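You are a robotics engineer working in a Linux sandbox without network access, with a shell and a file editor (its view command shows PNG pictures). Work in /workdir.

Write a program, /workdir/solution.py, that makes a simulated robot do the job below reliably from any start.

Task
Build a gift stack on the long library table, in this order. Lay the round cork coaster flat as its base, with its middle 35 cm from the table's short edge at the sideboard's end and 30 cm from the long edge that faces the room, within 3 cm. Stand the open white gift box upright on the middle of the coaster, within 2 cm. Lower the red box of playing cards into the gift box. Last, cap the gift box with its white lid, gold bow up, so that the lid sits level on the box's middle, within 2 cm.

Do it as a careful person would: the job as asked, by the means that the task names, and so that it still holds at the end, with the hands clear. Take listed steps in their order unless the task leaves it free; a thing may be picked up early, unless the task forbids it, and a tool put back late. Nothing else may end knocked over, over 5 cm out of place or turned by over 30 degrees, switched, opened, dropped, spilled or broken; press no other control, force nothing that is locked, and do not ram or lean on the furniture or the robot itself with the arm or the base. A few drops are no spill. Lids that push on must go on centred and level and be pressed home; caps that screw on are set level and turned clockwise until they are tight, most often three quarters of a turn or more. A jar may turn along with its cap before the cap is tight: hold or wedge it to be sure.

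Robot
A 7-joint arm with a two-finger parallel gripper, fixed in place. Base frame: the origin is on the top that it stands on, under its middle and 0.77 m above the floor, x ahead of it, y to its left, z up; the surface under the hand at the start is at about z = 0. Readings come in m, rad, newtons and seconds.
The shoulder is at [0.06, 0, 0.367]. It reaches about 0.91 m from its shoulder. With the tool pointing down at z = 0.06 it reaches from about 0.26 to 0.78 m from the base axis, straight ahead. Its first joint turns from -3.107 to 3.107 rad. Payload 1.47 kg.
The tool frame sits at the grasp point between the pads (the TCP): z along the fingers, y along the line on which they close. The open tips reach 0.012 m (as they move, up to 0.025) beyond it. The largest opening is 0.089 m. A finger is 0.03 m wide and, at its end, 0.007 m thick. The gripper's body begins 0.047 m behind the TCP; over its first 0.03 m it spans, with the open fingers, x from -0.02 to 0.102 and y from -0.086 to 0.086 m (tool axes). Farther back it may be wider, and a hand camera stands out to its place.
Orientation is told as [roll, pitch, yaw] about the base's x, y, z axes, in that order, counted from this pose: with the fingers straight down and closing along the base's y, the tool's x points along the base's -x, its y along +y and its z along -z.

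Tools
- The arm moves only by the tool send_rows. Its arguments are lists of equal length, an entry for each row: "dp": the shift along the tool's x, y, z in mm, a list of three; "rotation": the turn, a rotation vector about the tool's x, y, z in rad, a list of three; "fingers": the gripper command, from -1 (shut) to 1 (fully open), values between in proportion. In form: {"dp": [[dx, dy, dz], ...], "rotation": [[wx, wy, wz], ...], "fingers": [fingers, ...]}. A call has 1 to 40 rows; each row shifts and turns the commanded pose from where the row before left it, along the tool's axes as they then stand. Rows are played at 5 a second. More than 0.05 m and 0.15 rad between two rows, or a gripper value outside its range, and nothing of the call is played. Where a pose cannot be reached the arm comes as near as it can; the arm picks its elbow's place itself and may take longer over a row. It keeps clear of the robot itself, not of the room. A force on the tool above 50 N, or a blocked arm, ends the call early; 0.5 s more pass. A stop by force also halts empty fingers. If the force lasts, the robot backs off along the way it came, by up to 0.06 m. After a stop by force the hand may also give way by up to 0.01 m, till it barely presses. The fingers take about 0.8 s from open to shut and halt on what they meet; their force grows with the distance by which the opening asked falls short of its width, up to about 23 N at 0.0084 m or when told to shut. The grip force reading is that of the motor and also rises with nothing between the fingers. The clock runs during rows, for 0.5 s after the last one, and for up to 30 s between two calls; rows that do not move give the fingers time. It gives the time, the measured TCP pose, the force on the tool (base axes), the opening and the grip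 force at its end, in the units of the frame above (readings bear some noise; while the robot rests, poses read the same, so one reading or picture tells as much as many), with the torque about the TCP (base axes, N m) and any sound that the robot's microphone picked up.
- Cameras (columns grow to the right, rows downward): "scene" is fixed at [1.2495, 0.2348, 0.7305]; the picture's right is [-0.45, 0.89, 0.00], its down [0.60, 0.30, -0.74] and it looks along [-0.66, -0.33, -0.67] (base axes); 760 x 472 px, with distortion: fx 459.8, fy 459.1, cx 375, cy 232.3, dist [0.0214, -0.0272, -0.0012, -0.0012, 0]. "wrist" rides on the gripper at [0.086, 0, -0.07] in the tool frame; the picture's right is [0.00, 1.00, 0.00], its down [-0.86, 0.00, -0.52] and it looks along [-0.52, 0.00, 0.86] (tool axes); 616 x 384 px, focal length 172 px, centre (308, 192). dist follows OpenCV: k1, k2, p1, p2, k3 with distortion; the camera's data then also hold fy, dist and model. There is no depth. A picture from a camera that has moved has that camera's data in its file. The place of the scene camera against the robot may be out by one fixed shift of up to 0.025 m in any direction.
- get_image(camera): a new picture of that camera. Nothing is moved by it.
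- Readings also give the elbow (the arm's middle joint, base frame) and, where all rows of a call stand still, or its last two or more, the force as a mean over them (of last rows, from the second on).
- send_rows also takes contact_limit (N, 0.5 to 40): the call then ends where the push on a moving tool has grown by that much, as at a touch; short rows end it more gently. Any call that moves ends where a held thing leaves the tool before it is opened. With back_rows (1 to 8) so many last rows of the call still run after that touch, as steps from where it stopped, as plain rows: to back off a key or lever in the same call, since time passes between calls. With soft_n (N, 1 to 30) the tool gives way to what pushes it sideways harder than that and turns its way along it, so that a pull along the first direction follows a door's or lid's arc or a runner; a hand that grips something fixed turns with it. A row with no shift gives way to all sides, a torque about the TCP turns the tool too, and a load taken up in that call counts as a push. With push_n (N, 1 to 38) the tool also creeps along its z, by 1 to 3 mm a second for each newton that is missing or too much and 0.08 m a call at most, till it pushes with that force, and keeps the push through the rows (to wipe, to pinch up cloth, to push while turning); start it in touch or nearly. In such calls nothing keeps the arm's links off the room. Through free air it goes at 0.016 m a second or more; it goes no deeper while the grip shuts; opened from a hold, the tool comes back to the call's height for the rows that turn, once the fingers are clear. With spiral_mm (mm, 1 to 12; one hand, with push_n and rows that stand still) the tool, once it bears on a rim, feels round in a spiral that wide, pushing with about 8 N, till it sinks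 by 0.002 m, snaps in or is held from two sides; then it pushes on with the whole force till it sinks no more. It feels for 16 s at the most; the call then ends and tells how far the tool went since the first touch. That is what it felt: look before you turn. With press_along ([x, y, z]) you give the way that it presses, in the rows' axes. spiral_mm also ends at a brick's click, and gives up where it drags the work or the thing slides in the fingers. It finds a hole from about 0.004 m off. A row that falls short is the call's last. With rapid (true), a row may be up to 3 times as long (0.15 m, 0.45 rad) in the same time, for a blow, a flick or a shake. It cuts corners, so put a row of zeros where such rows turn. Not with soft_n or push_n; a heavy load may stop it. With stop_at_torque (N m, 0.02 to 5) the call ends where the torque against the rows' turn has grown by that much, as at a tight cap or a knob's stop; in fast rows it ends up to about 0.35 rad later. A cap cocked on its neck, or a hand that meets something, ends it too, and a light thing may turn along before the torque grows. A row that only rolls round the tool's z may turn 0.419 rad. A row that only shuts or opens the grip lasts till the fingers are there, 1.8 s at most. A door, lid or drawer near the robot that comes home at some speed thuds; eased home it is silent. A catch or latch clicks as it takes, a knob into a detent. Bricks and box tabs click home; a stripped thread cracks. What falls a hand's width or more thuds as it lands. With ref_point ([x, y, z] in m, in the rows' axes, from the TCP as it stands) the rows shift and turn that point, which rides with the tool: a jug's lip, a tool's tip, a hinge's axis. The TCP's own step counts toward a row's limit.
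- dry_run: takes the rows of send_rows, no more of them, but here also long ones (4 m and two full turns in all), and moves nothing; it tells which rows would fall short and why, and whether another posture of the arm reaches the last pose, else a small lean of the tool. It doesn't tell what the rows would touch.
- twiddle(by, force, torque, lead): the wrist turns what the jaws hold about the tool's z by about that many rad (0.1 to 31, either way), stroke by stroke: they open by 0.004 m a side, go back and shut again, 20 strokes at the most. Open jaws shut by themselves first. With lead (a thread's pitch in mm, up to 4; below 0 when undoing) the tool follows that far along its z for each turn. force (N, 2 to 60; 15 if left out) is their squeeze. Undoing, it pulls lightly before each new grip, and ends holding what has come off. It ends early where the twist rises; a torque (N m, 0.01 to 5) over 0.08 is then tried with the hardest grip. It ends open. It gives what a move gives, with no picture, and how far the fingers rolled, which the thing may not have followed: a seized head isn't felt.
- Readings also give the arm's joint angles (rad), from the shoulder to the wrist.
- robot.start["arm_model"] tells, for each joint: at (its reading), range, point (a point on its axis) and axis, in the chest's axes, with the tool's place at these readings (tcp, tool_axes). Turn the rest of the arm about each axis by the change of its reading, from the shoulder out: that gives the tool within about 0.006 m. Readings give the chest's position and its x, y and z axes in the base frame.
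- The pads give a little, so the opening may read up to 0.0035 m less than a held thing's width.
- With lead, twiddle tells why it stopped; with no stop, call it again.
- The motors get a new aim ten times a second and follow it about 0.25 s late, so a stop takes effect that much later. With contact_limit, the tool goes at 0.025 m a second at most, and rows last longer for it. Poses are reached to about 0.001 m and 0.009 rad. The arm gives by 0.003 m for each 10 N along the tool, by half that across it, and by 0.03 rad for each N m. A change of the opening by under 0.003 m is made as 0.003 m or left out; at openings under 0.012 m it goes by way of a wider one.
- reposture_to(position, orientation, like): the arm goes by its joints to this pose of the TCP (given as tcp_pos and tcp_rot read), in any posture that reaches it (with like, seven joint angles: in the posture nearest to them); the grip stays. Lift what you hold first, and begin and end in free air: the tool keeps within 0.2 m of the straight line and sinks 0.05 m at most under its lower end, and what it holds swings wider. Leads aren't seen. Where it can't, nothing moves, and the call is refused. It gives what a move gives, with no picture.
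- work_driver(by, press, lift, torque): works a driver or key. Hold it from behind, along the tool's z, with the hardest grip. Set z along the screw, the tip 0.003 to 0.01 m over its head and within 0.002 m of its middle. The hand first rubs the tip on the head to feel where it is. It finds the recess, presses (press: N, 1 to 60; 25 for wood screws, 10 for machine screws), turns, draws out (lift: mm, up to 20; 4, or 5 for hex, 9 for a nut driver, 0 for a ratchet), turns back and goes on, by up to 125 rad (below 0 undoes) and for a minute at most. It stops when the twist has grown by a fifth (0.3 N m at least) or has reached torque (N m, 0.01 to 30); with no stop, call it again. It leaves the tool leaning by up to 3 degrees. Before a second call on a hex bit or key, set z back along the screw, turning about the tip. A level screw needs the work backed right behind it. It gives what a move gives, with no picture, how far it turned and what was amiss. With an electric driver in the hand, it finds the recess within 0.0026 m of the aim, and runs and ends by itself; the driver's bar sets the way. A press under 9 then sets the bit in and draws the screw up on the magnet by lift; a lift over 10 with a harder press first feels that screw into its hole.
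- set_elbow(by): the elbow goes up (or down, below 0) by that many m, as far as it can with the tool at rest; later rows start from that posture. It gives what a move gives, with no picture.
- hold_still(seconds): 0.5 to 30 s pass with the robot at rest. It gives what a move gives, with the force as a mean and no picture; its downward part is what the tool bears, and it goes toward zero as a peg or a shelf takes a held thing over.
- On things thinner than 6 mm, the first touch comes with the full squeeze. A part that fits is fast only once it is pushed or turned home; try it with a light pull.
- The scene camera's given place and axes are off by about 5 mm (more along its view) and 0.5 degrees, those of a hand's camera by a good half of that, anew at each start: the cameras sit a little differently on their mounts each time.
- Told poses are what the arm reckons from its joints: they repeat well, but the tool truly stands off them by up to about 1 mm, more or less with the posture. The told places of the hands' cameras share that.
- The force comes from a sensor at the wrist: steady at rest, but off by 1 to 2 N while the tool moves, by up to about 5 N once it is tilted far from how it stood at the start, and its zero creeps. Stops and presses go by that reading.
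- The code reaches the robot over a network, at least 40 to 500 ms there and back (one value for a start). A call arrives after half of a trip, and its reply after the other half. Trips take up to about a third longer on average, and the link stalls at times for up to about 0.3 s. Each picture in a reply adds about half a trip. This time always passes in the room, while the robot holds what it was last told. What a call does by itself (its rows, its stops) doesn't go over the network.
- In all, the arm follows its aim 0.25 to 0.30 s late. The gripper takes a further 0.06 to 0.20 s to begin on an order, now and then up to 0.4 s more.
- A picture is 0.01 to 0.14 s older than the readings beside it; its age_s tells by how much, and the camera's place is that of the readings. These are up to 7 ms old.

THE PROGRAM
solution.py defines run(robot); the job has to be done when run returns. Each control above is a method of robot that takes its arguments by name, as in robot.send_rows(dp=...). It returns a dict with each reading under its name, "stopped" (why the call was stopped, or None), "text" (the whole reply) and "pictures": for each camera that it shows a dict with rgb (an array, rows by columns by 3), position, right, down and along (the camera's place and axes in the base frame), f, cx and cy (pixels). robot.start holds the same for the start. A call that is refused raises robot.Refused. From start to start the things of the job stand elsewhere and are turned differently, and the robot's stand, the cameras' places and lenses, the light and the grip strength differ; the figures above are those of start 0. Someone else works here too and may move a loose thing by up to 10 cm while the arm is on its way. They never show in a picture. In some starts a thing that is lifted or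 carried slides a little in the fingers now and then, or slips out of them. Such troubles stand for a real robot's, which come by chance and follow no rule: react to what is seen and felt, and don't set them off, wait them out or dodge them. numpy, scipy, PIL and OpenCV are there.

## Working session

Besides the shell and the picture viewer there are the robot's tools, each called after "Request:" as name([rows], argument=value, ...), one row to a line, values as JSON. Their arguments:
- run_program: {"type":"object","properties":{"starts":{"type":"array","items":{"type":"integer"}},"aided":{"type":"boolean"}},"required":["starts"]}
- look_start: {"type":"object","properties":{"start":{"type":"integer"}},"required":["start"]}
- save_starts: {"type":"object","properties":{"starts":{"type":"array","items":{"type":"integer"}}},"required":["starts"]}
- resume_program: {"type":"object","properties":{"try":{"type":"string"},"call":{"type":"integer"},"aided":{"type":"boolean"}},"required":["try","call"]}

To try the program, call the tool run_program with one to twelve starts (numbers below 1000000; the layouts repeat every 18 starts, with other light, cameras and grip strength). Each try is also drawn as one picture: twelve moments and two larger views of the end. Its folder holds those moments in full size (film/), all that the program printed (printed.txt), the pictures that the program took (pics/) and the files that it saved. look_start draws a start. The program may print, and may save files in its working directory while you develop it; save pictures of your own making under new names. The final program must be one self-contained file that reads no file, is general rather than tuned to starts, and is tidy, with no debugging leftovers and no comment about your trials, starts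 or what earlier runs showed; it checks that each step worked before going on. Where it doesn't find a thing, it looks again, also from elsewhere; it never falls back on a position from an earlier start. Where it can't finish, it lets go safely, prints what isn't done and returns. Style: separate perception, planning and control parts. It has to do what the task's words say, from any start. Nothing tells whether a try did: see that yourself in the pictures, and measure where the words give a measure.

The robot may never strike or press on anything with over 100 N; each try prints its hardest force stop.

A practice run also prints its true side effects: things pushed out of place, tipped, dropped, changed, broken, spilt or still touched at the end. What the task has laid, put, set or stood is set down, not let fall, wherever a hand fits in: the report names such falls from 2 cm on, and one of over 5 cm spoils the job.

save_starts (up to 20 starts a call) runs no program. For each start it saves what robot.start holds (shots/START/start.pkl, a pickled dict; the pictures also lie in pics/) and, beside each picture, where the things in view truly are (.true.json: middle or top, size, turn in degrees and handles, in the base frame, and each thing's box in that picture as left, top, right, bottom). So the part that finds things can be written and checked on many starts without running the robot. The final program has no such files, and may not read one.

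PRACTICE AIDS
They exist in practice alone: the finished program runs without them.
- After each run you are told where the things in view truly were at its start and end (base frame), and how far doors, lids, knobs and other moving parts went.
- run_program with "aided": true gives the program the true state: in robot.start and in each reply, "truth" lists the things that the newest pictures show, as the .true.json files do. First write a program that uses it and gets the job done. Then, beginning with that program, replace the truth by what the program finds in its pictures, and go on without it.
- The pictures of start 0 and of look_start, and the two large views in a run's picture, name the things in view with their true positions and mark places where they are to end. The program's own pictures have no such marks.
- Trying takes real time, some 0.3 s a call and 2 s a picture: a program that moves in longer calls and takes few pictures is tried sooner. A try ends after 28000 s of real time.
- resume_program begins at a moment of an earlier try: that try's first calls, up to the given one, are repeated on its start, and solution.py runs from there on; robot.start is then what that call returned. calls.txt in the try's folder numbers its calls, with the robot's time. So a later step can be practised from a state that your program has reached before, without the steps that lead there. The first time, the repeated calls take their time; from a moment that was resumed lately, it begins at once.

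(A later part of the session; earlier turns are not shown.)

Request:
run_program(starts=[81,82,83,84,85,86,87,88,89])

```text
start 81: the program ran to its end; ended at 362 s after 189 calls; force stops 0; side effects: none; picture: runs/028_start81/film.png
truly, at the start (base frame, m): coaster middle [0.454, -0.066, 0.003], turned -87.0 degrees; left part of the library table top [0.62, -0.25, 0.0], turned 0.0 degrees; gift box middle [0.792, -0.102, 0.049], turned 86.0 degrees; pack of cards middle [0.388, -0.185, 0.01], turned 86.0 degrees; box lid middle [0.713, -0.292, 0.026], turned 50.0 degrees
truly, at the end (base frame, m): left part of the library table top [0.62, -0.25, 0.0], turned 0.0 degrees; gift box middle [0.547, -0.151, 0.055], turned 75.0 degrees; box lid middle [0.547, -0.151, 0.103], turned -15.0 degrees
truly, parts that move: spray bottle trigger turns from 0 (shut) to 20 (open) degrees: -0 at the start, -0 to -0 on the way, -0 at the end; radio tuning knob turns from 0 (shut) to 270 (open) degrees: 0 at the start, 0 to 0 on the way, 0 at the end; radio volume knob turns from 0 (shut) to 270 (open) degrees: 0 at the start, 0 to 0 on the way, 0 at the end
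Setback: a move was stopped: stopped in row 13: the held thing left the tool; the commanded pose is now the measured one.
The gift stack is built.

start 82: the program ran to its end; ended at 534 s after 234 calls; force stops 0; side effects: none; picture: runs/028_start82/film.png
truly, at the start (base frame, m): coaster middle [0.545, 0.074, 0.003], turned 155.0 degrees; left part of the library table top [0.67, -0.15, 0.0], turned 0.0 degrees; gift box middle [0.755, 0.158, 0.049], turned 41.0 degrees; pack of cards middle [0.672, -0.307, 0.01], turned -131.0 degrees; box lid middle [0.856, -0.067, 0.026], turned -54.0 degrees
truly, at the end (base frame, m): left part of the library table top [0.67, -0.15, 0.0], turned 0.0 degrees; gift box middle [0.598, -0.052, 0.055], turned -15.0 degrees; box lid middle [0.598, -0.052, 0.103], turned -15.0 degrees
truly, parts that move: spray bottle trigger turns from 0 (shut) to 20 (open) degrees: -0 at the start, -0 to -0 on the way, -0 at the end; radio tuning knob turns from 0 (shut) to 270 (open) degrees: 0 at the start, 0 to 0 on the way, 0 at the end; radio volume knob turns from 0 (shut) to 270 (open) degrees: 0 at the start, 0 to 0 on the way, 0 at the end
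Setback: a move was stopped: stopped in row 7: the held thing left the tool; the commanded pose is now the measured one.
Setback: a move was stopped: stopped in row 3: the held thing left the tool; the commanded pose is now the measured one.
Setback: a move was stopped: stopped in row 5: the held thing left the tool; the commanded pose is now the measured one.
Setback: a move was stopped: stopped in row 7: the held thing left the tool; the commanded pose is now the measured one.
The gift stack is built.

start 83: the program ran to its end; ended at 273 s after 134 calls; force stops 0; side effects: none; picture: runs/028_start83/film.png
truly, at the start (base frame, m): coaster middle [0.482, 0.103, 0.003], turned 178.0 degrees; left part of the library table top [0.67, -0.2, 0.0], turned 0.0 degrees; gift box middle [0.746, 0.011, 0.049], turned 167.0 degrees; pack of cards middle [0.549, -0.357, 0.01], turned 149.0 degrees; box lid middle [0.793, -0.217, 0.026], turned -26.0 degrees; spray bottle trigger middle [0.452, -0.538, 0.225], turned to -0.0 degrees (shut 0.0, open 20.0); water bowl middle [0.35, -0.34, 0.034], turned -180.0 degrees; jar candle middle [0.2, -0.16, 0.045], turned 180.0 degrees
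truly, at the end (base frame, m): left part of the library table top [0.67, -0.2, 0.0], turned 0.0 degrees; gift box middle [0.6, -0.101, 0.055], turned 166.0 degrees; box lid middle [0.601, -0.1, 0.103], turned -14.0 degrees
truly, parts that move: spray bottle trigger turns from 0 (shut) to 20 (open) degrees: -0 at the start, -0 to -0 on the way, -0 at the end; radio tuning knob turns from 0 (shut) to 270 (open) degrees: 0 at the start, 0 to 0 on the way, 0 at the end; radio volume knob turns from 0 (shut) to 270 (open) degrees: 0 at the start, 0 to 0 on the way, 0 at the end
The gift stack is built.

start 84: the program ran to its end; ended at 351 s after 164 calls; force stops 0; side effects: none; picture: runs/028_start84/film.png
truly, at the start (base frame, m): coaster middle [0.55, 0.14, 0.003], turned 0.0 degrees; left part of the library table top [0.67, -0.15, 0.0], turned 0.0 degrees; gift box middle [0.845, -0.006, 0.049], turned 11.0 degrees; pack of cards middle [0.663, -0.163, 0.01], turned 168.0 degrees; box lid middle [0.811, -0.297, 0.026], turned 174.0 degrees; spray bottle trigger middle [0.452, -0.488, 0.225], turned to -0.0 degrees (shut 0.0, open 20.0); spray bottle middle [0.42, -0.47, 0.135], turned 150.0 degrees; water bowl middle [0.35, -0.29, 0.034], turned 180.0 degrees; pillar candle middle [0.17, -0.29, 0.06], turned 180.0 degrees; succulent middle [0.24, -0.45, 0.053], turned 180.0 degrees; glass vase middle [0.07, -0.44, 0.11], turned 180.0 degrees
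truly, at the end (base frame, m): left part of the library table top [0.67, -0.15, 0.0], turned 0.0 degrees; gift box middle [0.603, -0.047, 0.055], turned 16.0 degrees; box lid middle [0.603, -0.047, 0.103], turned -164.0 degrees
truly, parts that move: spray bottle trigger turns from 0 (shut) to 20 (open) degrees: -0 at the start, -0 to -0 on the way, -0 at the end; radio tuning knob turns from 0 (shut) to 270 (open) degrees: 0 at the start, 0 to 0 on the way, 0 at the end; radio volume knob turns from 0 (shut) to 270 (open) degrees: 0 at the start, 0 to 0 on the way, 0 at the end
The gift stack is built.

start 85: the program ran to its end; ended at 380 s after 168 calls; force stops 0; side effects: none; picture: runs/028_start85/film.png
truly, at the start (base frame, m): coaster middle [0.422, 0.133, 0.003], turned 5.0 degrees; left part of the library table top [0.67, -0.2, 0.0], turned 0.0 degrees; gift box middle [0.786, 0.06, 0.049], turned 106.0 degrees; pack of cards middle [0.607, -0.274, 0.01], turned 3.0 degrees; box lid middle [0.81, -0.319, 0.026], turned 7.0 degrees; jar candle middle [0.2, -0.16, 0.045], turned 180.0 degrees; water bowl middle [0.35, -0.34, 0.034], turned 180.0 degrees
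truly, at the end (base frame, m): left part of the library table top [0.67, -0.2, 0.0], turned 0.0 degrees; gift box middle [0.6, -0.105, 0.055], turned 90.0 degrees; box lid middle [0.6, -0.105, 0.103], turned -90.0 degrees
truly, parts that move: spray bottle trigger turns from 0 (shut) to 20 (open) degrees: -0 at the start, -0 to -0 on the way, -0 at the end; radio tuning knob turns from 0 (shut) to 270 (open) degrees: 0 at the start, 0 to 0 on the way, 0 at the end; radio volume knob turns from 0 (shut) to 270 (open) degrees: 0 at the start, 0 to 0 on the way, 0 at the end
The gift stack is built.

start 86: the program ran to its end; ended at 349 s after 160 calls; force stops 0; side effects: none; picture: runs/028_start86/film.png
truly, at the start (base frame, m): coaster middle [0.388, 0.08, 0.003], turned 22.0 degrees; left part of the library table top [0.62, -0.25, 0.0], turned 0.0 degrees; gift box middle [0.779, -0.115, 0.049], turned -73.0 degrees; pack of cards middle [0.492, -0.336, 0.01], turned 158.0 degrees; box lid middle [0.687, -0.332, 0.026], turned -98.0 degrees; water bowl middle [0.3, -0.39, 0.034], turned 180.0 degrees; spray bottle trigger middle [0.402, -0.588, 0.225], turned to -0.0 degrees (shut 0.0, open 20.0); jar candle middle [0.15, -0.21, 0.045], turned 180.0 degrees; pillar candle middle [0.12, -0.39, 0.06], turned 180.0 degrees; spray bottle middle [0.37, -0.57, 0.135], turned 150.0 degrees; door key middle [0.05, -0.27, 0.001], turned 30.0 degrees
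truly, at the end (base frame, m): gift box middle [0.542, -0.156, 0.055], turned -105.0 degrees; box lid middle [0.542, -0.156, 0.103], turned -105.0 degrees
truly, parts that move: spray bottle trigger turns from 0 (shut) to 20 (open) degrees: -0 at the start, -0 to -0 on the way, -0 at the end; radio tuning knob turns from 0 (shut) to 270 (open) degrees: 0 at the start, 0 to 0 on the way, 0 at the end; radio volume knob turns from 0 (shut) to 270 (open) degrees: 0 at the start, 0 to 0 on the way, 0 at the end
Setback: a move was stopped: stopped in row 10: the held thing left the tool; the commanded pose is now the measured one.
The gift stack is built.

start 87: the program ran to its end; ended at 399 s after 184 calls; force stops 0; side effects: none; picture: runs/028_start87/film.png
truly, at the start (base frame, m): coaster middle [0.426, 0.51, 0.003], turned 153.0 degrees; left part of the library table top [0.615, 0.261, 0.0], turned 45.0 degrees; gift box middle [0.608, 0.428, 0.049], turned -115.0 degrees; pack of cards middle [0.436, 0.102, 0.01], turned 48.0 degrees; box lid middle [0.828, 0.271, 0.026], turned 64.0 degrees
truly, at the end (base frame, m): left part of the library table top [0.615, 0.261, 0.0], turned 45.0 degrees; gift box middle [0.497, 0.283, 0.055], turned -162.0 degrees; box lid middle [0.498, 0.283, 0.103], turned 18.0 degrees
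truly, parts that move: spray bottle trigger turns from 0 (shut) to 20 (open) degrees: -0 at the start, -0 to -0 on the way, -0 at the end; radio tuning knob turns from 0 (shut) to 270 (open) degrees: 0 at the start, 0 to 0 on the way, 0 at the end; radio volume knob turns from 0 (shut) to 270 (open) degrees: 0 at the start, 0 to 0 on the way, 0 at the end
The gift stack is built.

start 88: the program ran to its end; ended at 366 s after 171 calls; force stops 0; side effects: none; picture: runs/028_start88/film.png
truly, at the start (base frame, m): coaster middle [0.437, 0.41, 0.003], turned 15.0 degrees; left part of the library table top [0.615, 0.261, 0.0], turned 45.0 degrees; gift box middle [0.566, 0.583, 0.049], turned 98.0 degrees; pack of cards middle [0.649, 0.083, 0.01], turned -152.0 degrees; box lid middle [0.829, 0.346, 0.026], turned 22.0 degrees
truly, at the end (base frame, m): left part of the library table top [0.615, 0.261, 0.0], turned 45.0 degrees; gift box middle [0.49, 0.281, 0.055], turned 45.0 degrees; box lid middle [0.49, 0.281, 0.103], turned -45.0 degrees
truly, parts that move: spray bottle trigger turns from 0 (shut) to 20 (open) degrees: -0 at the start, -0 to -0 on the way, -0 at the end; radio tuning knob turns from 0 (shut) to 270 (open) degrees: 0 at the start, 0 to 0 on the way, 0 at the end; radio volume knob turns from 0 (shut) to 270 (open) degrees: 0 at the start, 0 to 0 on the way, 0 at the end
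The gift stack is built.

start 89: the program ran to its end; ended at 347 s after 167 calls; force stops 0; side effects: none; picture: runs/028_start89/film.png
truly, at the start (base frame, m): coaster middle [0.355, -0.036, 0.003], turned -133.0 degrees; left part of the library table top [0.62, -0.25, 0.0], turned 0.0 degrees; gift box middle [0.828, -0.106, 0.049], turned 110.0 degrees; pack of cards middle [0.404, -0.241, 0.01], turned -2.0 degrees; box lid middle [0.773, -0.342, 0.026], turned 10.0 degrees
truly, at the end (base frame, m): left part of the library table top [0.62, -0.25, 0.0], turned 0.0 degrees; gift box middle [0.553, -0.149, 0.055], turned 165.0 degrees; box lid middle [0.553, -0.149, 0.103], turned -15.0 degrees
truly, parts that move: radio tuning knob turns from 0 (shut) to 270 (open) degrees: 0 at the start, 0 to 0 on the way, 0 at the end; radio volume knob turns from 0 (shut) to 270 (open) degrees: 0 at the start, 0 to 0 on the way, 0 at the end; spray bottle trigger turns from 0 (shut) to 20 (open) degrees: -0 at the start, -0 to -0 on the way, -0 at the end
Setback: a move was stopped: stopped in row 8: the held thing left the tool; the commanded pose is now the measured one.
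The gift stack is built.
```

View /workdir/runs/028_start82/film.png

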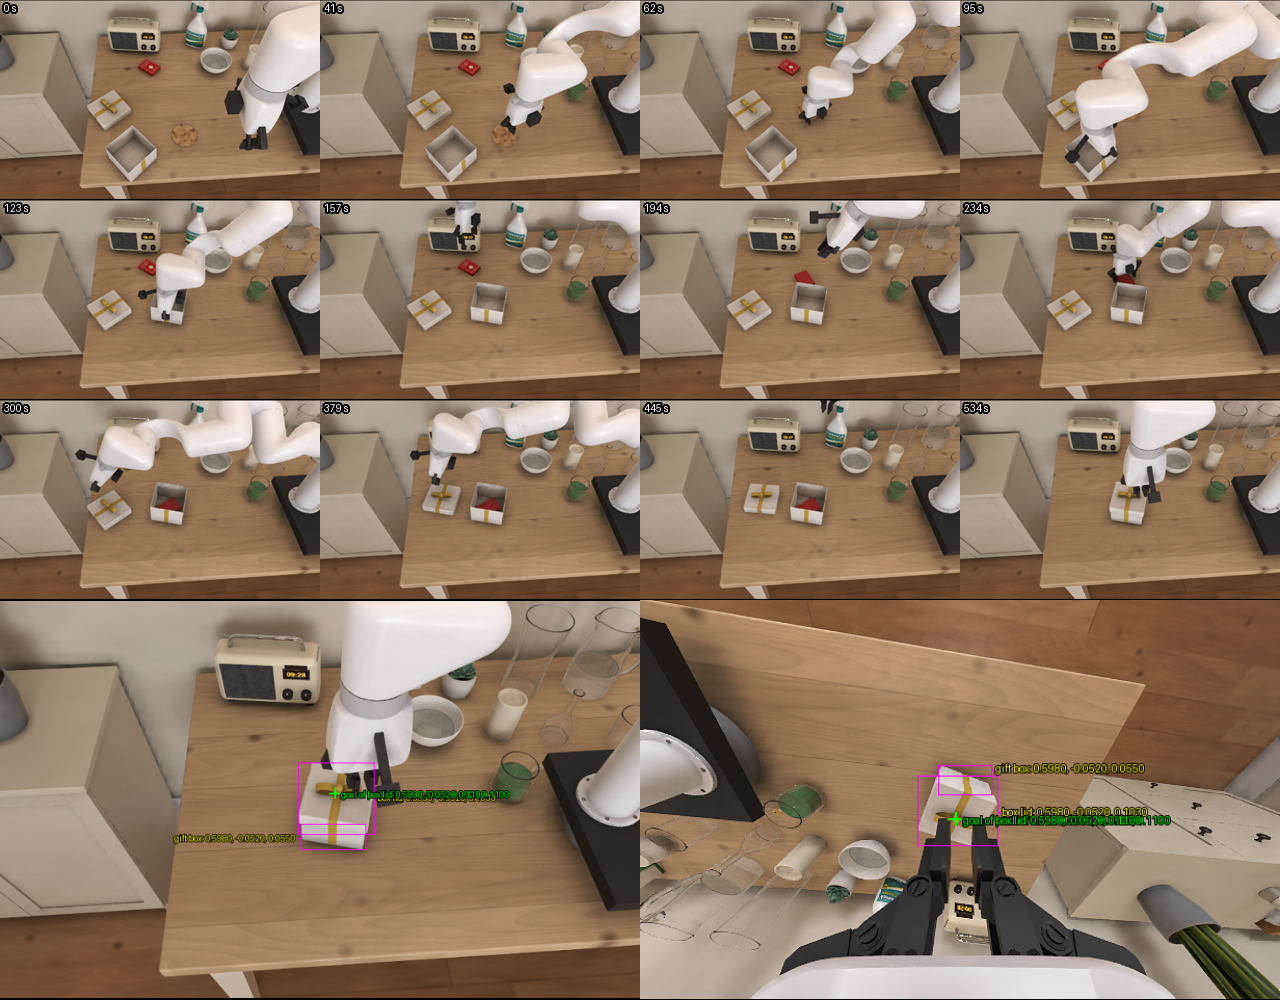

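```bash
cd /workdir/runs; ls 028_start82 028_start82/film; ls 028_start82/pics | wc -l; ls 028_start82/pics | tail -5
```

```text
028_start82:
calls.txt
film
film.png
pics
printed.txt
solution.py

028_start82/film:
00_0s.png
01_41s.png
02_62s.png
03_95s.png
04_123s.png
05_157s.png
06_194s.png
07_234s.png
08_300s.png
09_379s.png
10_445s.png
11_534s.png
134
267_wrist.png
270_wrist.json
270_wrist.png
273_wrist.json
273_wrist.png
```

Request:
run_program(starts=[90,91,92,93,94,95,96,97,98])

```text
start 90: the program ran to its end; ended at 331 s after 142 calls; force stops 0; side effects: none; picture: runs/029_start90/film.png
truly, at the start (base frame, m): coaster middle [0.594, 0.054, 0.003], turned -3.0 degrees; left part of the library table top [0.67, -0.25, 0.0], turned 0.0 degrees; gift box middle [0.755, -0.12, 0.049], turned -16.0 degrees; pack of cards middle [0.48, -0.232, 0.01], turned -29.0 degrees; box lid middle [0.731, -0.354, 0.026], turned -101.0 degrees
truly, at the end (base frame, m): gift box middle [0.601, -0.152, 0.055], turned -45.0 degrees; box lid middle [0.602, -0.153, 0.103], turned -45.0 degrees
truly, parts that move: radio tuning knob turns from 0 (shut) to 270 (open) degrees: 0 at the start, 0 to 0 on the way, 0 at the end; radio volume knob turns from 0 (shut) to 270 (open) degrees: 0 at the start, 0 to 0 on the way, 0 at the end; spray bottle trigger turns from 0 (shut) to 20 (open) degrees: -0 at the start, -0 to -0 on the way, -0 at the end
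The gift stack is built.

start 91: the program ran to its end; ended at 463 s after 219 calls; force stops 0; side effects: none; picture: runs/029_start91/film.png
truly, at the start (base frame, m): coaster middle [0.373, 0.057, 0.003], turned -177.0 degrees; left part of the library table top [0.62, -0.25, 0.0], turned 0.0 degrees; gift box middle [0.716, 0.069, 0.049], turned -59.0 degrees; pack of cards middle [0.433, -0.353, 0.01], turned 19.0 degrees; box lid middle [0.736, -0.325, 0.026], turned 163.0 degrees
truly, at the end (base frame, m): left part of the library table top [0.62, -0.25, 0.0], turned 0.0 degrees; gift box middle [0.541, -0.157, 0.055], turned -105.0 degrees; box lid middle [0.54, -0.156, 0.103], turned 165.0 degrees
truly, parts that move: spray bottle trigger turns from 0 (shut) to 20 (open) degrees: -0 at the start, -0 to -0 on the way, -0 at the end; radio tuning knob turns from 0 (shut) to 270 (open) degrees: 0 at the start, 0 to 0 on the way, 0 at the end; radio volume knob turns from 0 (shut) to 270 (open) degrees: 0 at the start, 0 to 0 on the way, 0 at the end
Setback: a move was stopped: stopped in row 8: the held thing left the tool; the commanded pose is now the measured one.
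Setback: a move was stopped: stopped in row 6: the held thing left the tool; the commanded pose is now the measured one.
The gift stack is built.

start 92: the program ran to its end; ended at 293 s after 129 calls; force stops 0; side effects: none; picture: runs/029_start92/film.png
truly, at the start (base frame, m): coaster middle [0.492, -0.074, 0.003], turned -110.0 degrees; left part of the library table top [0.67, -0.25, 0.0], turned 0.0 degrees; gift box middle [0.715, 0.006, 0.049], turned -164.0 degrees; pack of cards middle [0.618, -0.306, 0.01], turned -106.0 degrees; box lid middle [0.825, -0.189, 0.026], turned 129.0 degrees; jar candle middle [0.2, -0.21, 0.045], turned 180.0 degrees; water bowl middle [0.35, -0.39, 0.034], turned 180.0 degrees; pillar candle middle [0.17, -0.39, 0.06], turned 180.0 degrees; spray bottle trigger middle [0.452, -0.588, 0.225], turned to -0.0 degrees (shut 0.0, open 20.0); spray bottle middle [0.42, -0.57, 0.135], turned 150.0 degrees; door key middle [0.1, -0.27, 0.001], turned 30.0 degrees
truly, at the end (base frame, m): left part of the library table top [0.67, -0.25, 0.0], turned 0.0 degrees; gift box middle [0.602, -0.152, 0.055], turned 120.0 degrees; box lid middle [0.603, -0.151, 0.103], turned 120.0 degrees
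truly, parts that move: spray bottle trigger turns from 0 (shut) to 20 (open) degrees: -0 at the start, -0 to -0 on the way, -0 at the end; radio tuning knob turns from 0 (shut) to 270 (open) degrees: 0 at the start, 0 to 0 on the way, 0 at the end; radio volume knob turns from 0 (shut) to 270 (open) degrees: 0 at the start, 0 to 0 on the way, 0 at the end
The gift stack is built.

start 93: the program ran to its end; ended at 324 s after 148 calls; force stops 0; side effects: none; picture: runs/029_start93/film.png
truly, at the start (base frame, m): coaster middle [0.592, 0.051, 0.003], turned 148.0 degrees; left part of the library table top [0.67, -0.2, 0.0], turned 0.0 degrees; gift box middle [0.815, -0.014, 0.049], turned 26.0 degrees; pack of cards middle [0.505, -0.29, 0.01], turned 117.0 degrees; box lid middle [0.8, -0.226, 0.026], turned -19.0 degrees
truly, at the end (base frame, m): left part of the library table top [0.67, -0.2, 0.0], turned 0.0 degrees; gift box middle [0.594, -0.103, 0.055], turned 0.0 degrees; box lid middle [0.593, -0.103, 0.103], turned 91.0 degrees
truly, parts that move: spray bottle trigger turns from 0 (shut) to 20 (open) degrees: -0 at the start, -0 to -0 on the way, -0 at the end; radio tuning knob turns from 0 (shut) to 270 (open) degrees: 0 at the start, 0 to 0 on the way, 0 at the end; radio volume knob turns from 0 (shut) to 270 (open) degrees: 0 at the start, 0 to 0 on the way, 0 at the end
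Setback: the gift box is no longer where it was.
The gift stack is built.

start 94: the program ran to its end; ended at 345 s after 159 calls; force stops 0; side effects: none; picture: runs/029_start94/film.png
truly, at the start (base frame, m): coaster middle [0.603, 0.109, 0.003], turned 172.0 degrees; left part of the library table top [0.67, -0.2, 0.0], turned 0.0 degrees; gift box middle [0.822, 0.099, 0.049], turned 44.0 degrees; pack of cards middle [0.533, -0.279, 0.01], turned 119.0 degrees; box lid middle [0.795, -0.219, 0.026], turned 4.0 degrees; jar candle middle [0.2, -0.16, 0.045], turned 180.0 degrees
truly, at the end (base frame, m): gift box middle [0.599, -0.101, 0.055], turned 1.0 degrees; box lid middle [0.6, -0.1, 0.103], turned -89.0 degrees
truly, parts that move: spray bottle trigger turns from 0 (shut) to 20 (open) degrees: -0 at the start, -0 to -0 on the way, -0 at the end; radio tuning knob turns from 0 (shut) to 270 (open) degrees: 0 at the start, 0 to 0 on the way, 0 at the end; radio volume knob turns from 0 (shut) to 270 (open) degrees: 0 at the start, 0 to 0 on the way, 0 at the end
Setback: the coaster met something on its way.
The gift stack is built.

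start 95: the program ran to its end; ended at 427 s after 210 calls; force stops 0; side effects: none; picture: runs/029_start95/film.png
truly, at the start (base frame, m): coaster middle [0.619, -0.007, 0.003], turned -34.0 degrees; left part of the library table top [0.67, -0.2, 0.0], turned 0.0 degrees; gift box middle [0.786, 0.141, 0.049], turned 82.0 degrees; pack of cards middle [0.476, -0.321, 0.01], turned -177.0 degrees; box lid middle [0.733, -0.322, 0.026], turned -167.0 degrees
truly, at the end (base frame, m): left part of the library table top [0.67, -0.2, 0.0], turned 0.0 degrees; gift box middle [0.599, -0.102, 0.055], turned 75.0 degrees; box lid middle [0.599, -0.102, 0.103], turned 165.0 degrees
truly, parts that move: spray bottle trigger turns from 0 (shut) to 20 (open) degrees: -0 at the start, -0 to -0 on the way, -0 at the end; radio tuning knob turns from 0 (shut) to 270 (open) degrees: 0 at the start, 0 to 0 on the way, 0 at the end; radio volume knob turns from 0 (shut) to 270 (open) degrees: 0 at the start, 0 to 0 on the way, 0 at the end
Setback: a move was stopped: stopped in row 6: the held thing left the tool; the commanded pose is now the measured one.
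Setback: a move was stopped: stopped in row 11: the held thing left the tool; the commanded pose is now the measured one.
Setback: a move was stopped: stopped in row 5: the held thing left the tool; the commanded pose is now the measured one.
The gift stack is built, but the cards fell into the box.

start 96: the program ran to its end; ended at 421 s after 169 calls; force stops 0; side effects: none; picture: runs/029_start96/film.png
truly, at the start (base frame, m): coaster middle [0.735, 0.094, 0.003], turned -137.0 degrees; left part of the library table top [0.67, -0.2, 0.0], turned 0.0 degrees; gift box middle [0.797, -0.125, 0.049], turned -98.0 degrees; pack of cards middle [0.477, -0.191, 0.01], turned -3.0 degrees; box lid middle [0.724, -0.361, 0.026], turned -88.0 degrees
truly, at the end (base frame, m): left part of the library table top [0.67, -0.2, 0.0], turned 0.0 degrees; gift box middle [0.594, -0.094, 0.055], turned -135.0 degrees; box lid middle [0.593, -0.094, 0.103], turned -45.0 degrees
truly, parts that move: spray bottle trigger turns from 0 (shut) to 20 (open) degrees: -0 at the start, -0 to -0 on the way, -0 at the end; radio tuning knob turns from 0 (shut) to 270 (open) degrees: 0 at the start, 0 to 0 on the way, 0 at the end; radio volume knob turns from 0 (shut) to 270 (open) degrees: 0 at the start, 0 to 0 on the way, 0 at the end
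Setback: the gift box came down on something.
The gift stack is built.

start 97: the program ran to its end; ended at 333 s after 164 calls; force stops 0; side effects: none; picture: runs/029_start97/film.png
truly, at the start (base frame, m): coaster middle [0.445, 0.015, 0.003], turned -1.0 degrees; left part of the library table top [0.67, -0.25, 0.0], turned 0.0 degrees; gift box middle [0.79, -0.021, 0.049], turned -170.0 degrees; pack of cards middle [0.609, -0.426, 0.01], turned -30.0 degrees; box lid middle [0.853, -0.291, 0.026], turned 127.0 degrees; jar candle middle [0.2, -0.21, 0.045], turned 180.0 degrees; water bowl middle [0.35, -0.39, 0.034], turned 180.0 degrees
truly, at the end (base frame, m): left part of the library table top [0.67, -0.25, 0.0], turned 0.0 degrees; gift box middle [0.602, -0.148, 0.055], turned 167.0 degrees; box lid middle [0.603, -0.148, 0.103], turned 167.0 degrees
truly, parts that move: spray bottle trigger turns from 0 (shut) to 20 (open) degrees: -0 at the start, -0 to -0 on the way, -0 at the end; radio tuning knob turns from 0 (shut) to 270 (open) degrees: 0 at the start, 0 to 0 on the way, 0 at the end; radio volume knob turns from 0 (shut) to 270 (open) degrees: 0 at the start, 0 to 0 on the way, 0 at the end
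The gift stack is built.

start 98: the program ran to its end; ended at 328 s after 137 calls; force stops 0; side effects: none; picture: runs/029_start98/film.png
truly, at the start (base frame, m): coaster middle [0.45, -0.06, 0.003], turned -139.0 degrees; left part of the library table top [0.62, -0.25, 0.0], turned 0.0 degrees; gift box middle [0.779, 0.026, 0.049], turned -67.0 degrees; pack of cards middle [0.373, -0.231, 0.01], turned -83.0 degrees; box lid middle [0.761, -0.199, 0.026], turned 82.0 degrees; water bowl middle [0.3, -0.39, 0.034], turned 180.0 degrees; jar candle middle [0.15, -0.21, 0.045], turned 180.0 degrees; pillar candle middle [0.12, -0.39, 0.06], turned 180.0 degrees; spray bottle trigger middle [0.402, -0.588, 0.225], turned to -0.0 degrees (shut 0.0, open 20.0); spray bottle middle [0.37, -0.57, 0.135], turned 150.0 degrees; door key middle [0.05, -0.27, 0.001], turned 30.0 degrees
truly, at the end (base frame, m): left part of the library table top [0.62, -0.25, 0.0], turned 0.0 degrees; gift box middle [0.548, -0.153, 0.055], turned -135.0 degrees; box lid middle [0.548, -0.153, 0.103], turned -135.0 degrees
truly, parts that move: spray bottle trigger turns from 0 (shut) to 20 (open) degrees: -0 at the start, -0 to -0 on the way, -0 at the end; radio tuning knob turns from 0 (shut) to 270 (open) degrees: 0 at the start, 0 to 0 on the way, 0 at the end; radio volume knob turns from 0 (shut) to 270 (open) degrees: 0 at the start, 0 to 0 on the way, 0 at the end
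The gift stack is built.
```

View /workdir/runs/029_start95/film.png

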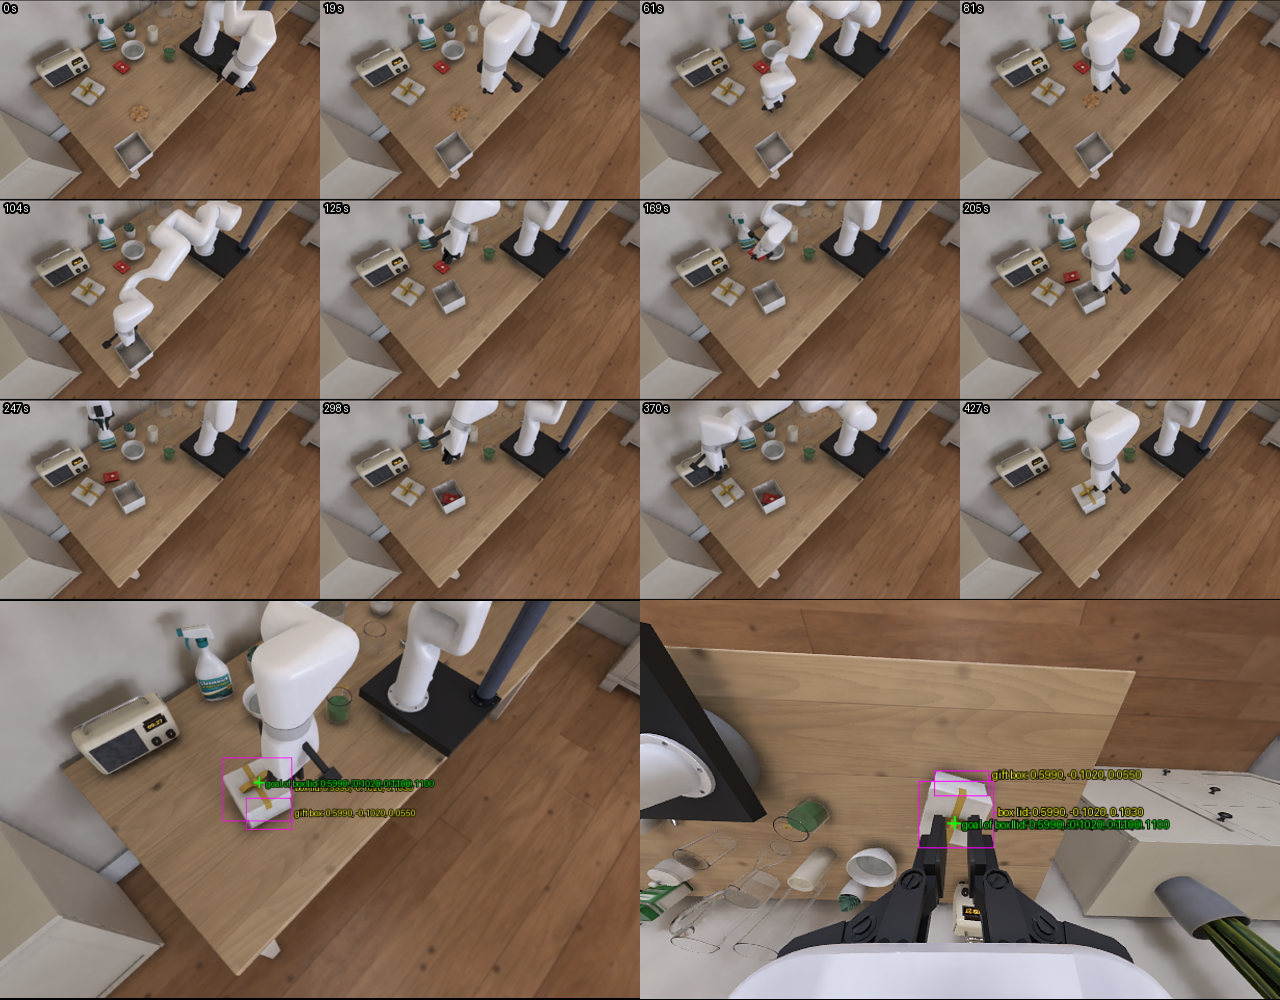

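View /workdir/runs/029_start96/film.png

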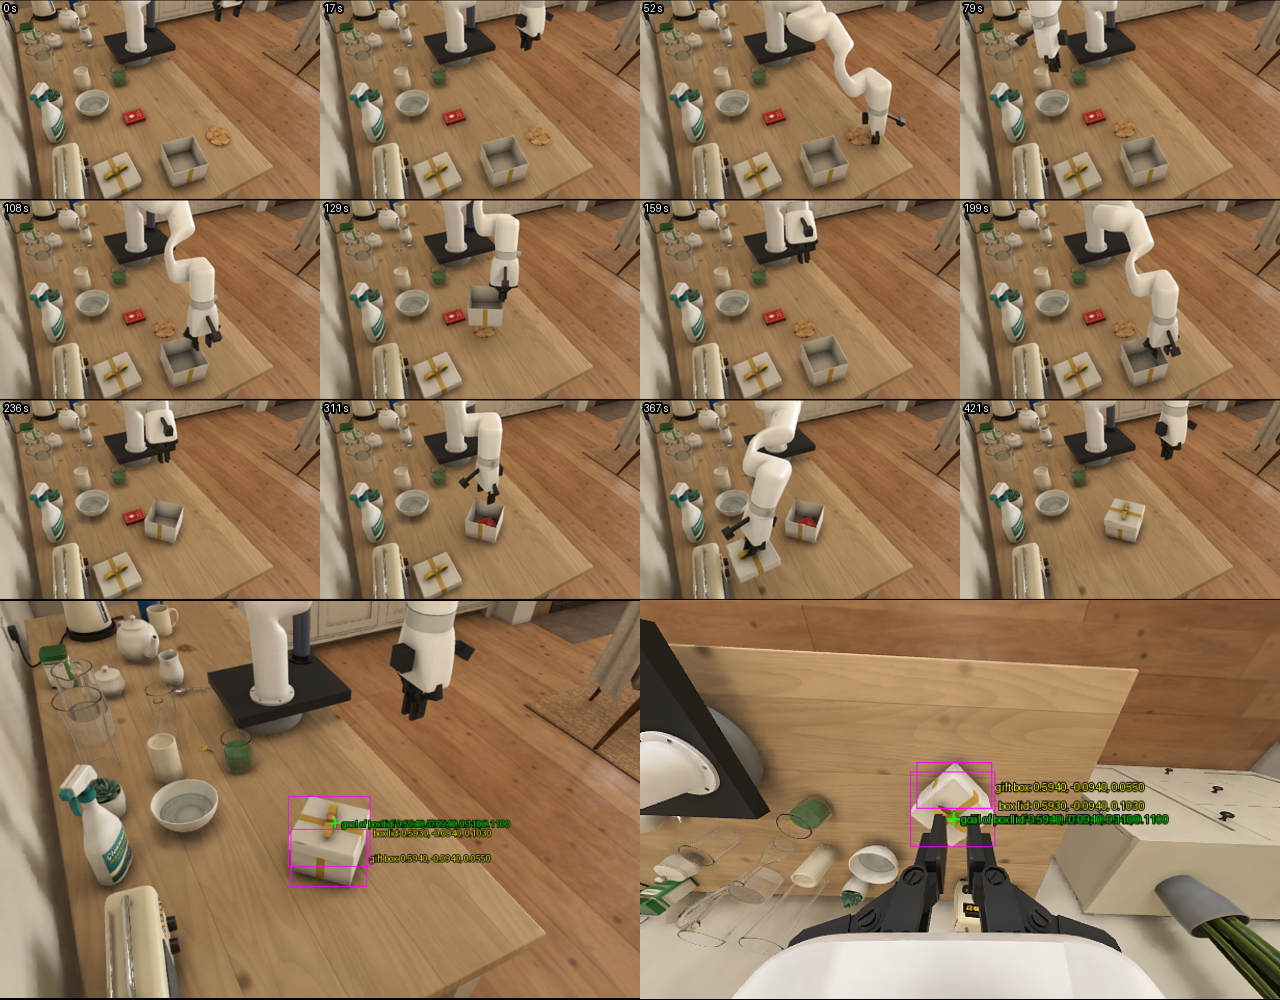

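```bash
cd /workdir/runs; awk '{printf "%s:%s:%s ", $1,$2,substr($4,1,4)}' 029_start95/calls.txt | fold -w 200; echo; ls 029_start95/pics | grep png | tr '\n' ' '
```

```text
1:7.8:send 2:9.3:repo 3:10.5:send 4:10.6:get_ 5:13.5:repo 6:14.7:send 7:14.8:get_ 8:19.0:repo 9:20.2:send 10:20.2:get_ 11:43.3:send 12:44.3:send 13:44.4:get_ 14:45.6:send 15:51.9:send 16:51.9:get_ 17:
53.2:send 18:56.0:send 19:56.0:get_ 20:61.1:send 21:62.5:send 22:65.3:send 23:69.8:send 24:71.0:repo 25:72.2:send 26:72.2:get_ 27:74.7:repo 28:75.9:send 29:76.0:get_ 30:80.2:repo 31:81.4:send 32:81.4:
get_ 33:93.4:send 34:93.5:get_ 35:94.7:send 36:98.5:send 37:98.6:get_ 38:99.8:send 39:102.6:send 40:102.7:get_ 41:104.4:send 42:106.2:send 43:106.2:get_ 44:107.5:send 45:111.7:send 46:111.8:get_ 47:11
3.1:send 48:114.3:send 49:116.8:send 50:118.2:send 51:120.0:send 52:122.0:send 53:123.8:send 54:125.0:repo 55:126.2:send 56:126.2:get_ 57:128.7:repo 58:129.9:send 59:130.0:get_ 60:134.2:repo 61:135.4:
send 62:135.4:get_ 63:151.3:send 64:151.3:get_ 65:152.7:send 66:158.7:send 67:158.7:get_ 68:160.0:send 69:162.6:send 70:162.6:get_ 71:164.7:send 72:166.5:send 73:166.5:get_ 74:169.2:send 75:172.6:send
 76:172.6:get_ 77:173.9:send 78:173.9:get_ 79:175.2:send 80:181.8:send 81:183.9:send 82:185.1:send 83:186.7:send 84:189.4:send 85:191.8:send 86:195.7:repo 87:196.9:send 88:196.9:get_ 89:199.6:repo 90:
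200.8:send 91:200.8:get_ 92:205.0:repo 93:206.2:send 94:206.3:get_ 95:219.6:send 96:219.6:get_ 97:220.9:send 98:226.9:send 99:227.0:get_ 100:228.2:send 101:231.1:send 102:231.1:get_ 103:233.2:send 104
:234.7:send 105:235.9:send 106:237.5:send 107:239.9:send 108:242.3:send 109:243.4:repo 110:244.6:send 111:244.7:get_ 112:247.2:repo 113:248.4:send 114:248.4:get_ 115:252.6:repo 116:253.8:send 117:253.
9:get_ 118:267.2:send 119:267.3:get_ 120:268.6:send 121:274.7:send 122:274.7:get_ 123:276.0:send 124:278.6:send 125:278.6:get_ 126:280.3:send 127:282.1:send 128:282.2:get_ 129:283.5:send 130:285.7:sen
d 131:287.7:send 132:287.7:get_ 133:290.2:send 134:291.9:send 135:293.7:send 136:295.1:send 137:298.1:send 138:299.6:repo 139:300.8:send 140:300.9:get_ 141:303.4:repo 142:304.6:send 143:304.6:get_ 144
:308.8:repo 145:310.0:send 146:310.1:get_ 147:322.2:send 148:322.3:get_ 149:323.6:send 150:328.4:send 151:328.4:get_ 152:329.7:send 153:332.5:send 154:332.6:get_ 155:334.2:send 156:336.1:send 157:336.
1:get_ 158:337.6:send 159:339.2:send 160:341.1:send 161:342.5:send 162:345.3:send 163:346.4:repo 164:347.6:send 165:347.7:get_ 166:350.2:repo 167:351.4:send 168:351.5:get_ 169:355.6:repo 170:356.9:sen
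d 171:356.9:get_ 172:369.8:send 173:369.8:get_ 174:371.1:send 175:375.9:send 176:375.9:get_ 177:377.2:send 178:379.8:send 179:379.9:get_ 180:381.3:send 181:383.1:send 182:383.2:get_ 183:384.9:send 184
:387.7:send 185:389.3:send 186:389.4:get_ 187:392.8:send 188:392.8:get_ 189:394.1:send 190:395.5:send 191:397.9:send 192:399.7:send 193:402.3:send 194:403.7:send 195:404.8:send 196:407.0:send 197:408.
4:send 198:409.9:send 199:411.6:send 200:413.3:send 201:415.1:send 202:416.4:repo 203:417.6:send 204:417.6:get_ 205:420.1:repo 206:421.4:send 207:421.4:get_ 208:425.6:repo 209:426.8:send 210:426.8:get
_ 
000_scene.png 000_wrist.png 005_wrist.png 009_wrist.png 013_wrist.png 017_wrist.png 021_wrist.png 024_wrist.png 033_wrist.png 037_wrist.png 041_wrist.png 044_wrist.png 048_wrist.png 051_wrist.png 055_wrist.png 059_wrist.png 071_wrist.png 074_wrist.png 078_wrist.png 081_wrist.png 084_wrist.png 088_wrist.png 091_wrist.png 095_wrist.png 097_wrist.png 109_wrist.png 112_wrist.png 116_wrist.png 119_wrist.png 122_wrist.png 125_wrist.png 135_wrist.png 139_wrist.png 142_wrist.png 145_wrist.png 148_wrist.png 151_wrist.png 155_wrist.png 159_wrist.png 168_wrist.png 171_wrist.png 174_wrist.png 177_wrist.png 180_wrist.png 183_wrist.png 186_wrist.png 195_wrist.png 198_wrist.png 201_wrist.png 204_wrist.png 207_wrist.png 210_wrist.png 213_wrist.png 218_wrist.png 220_wrist.png 237_wrist.png 240_wrist.png 243_wrist.png 
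```

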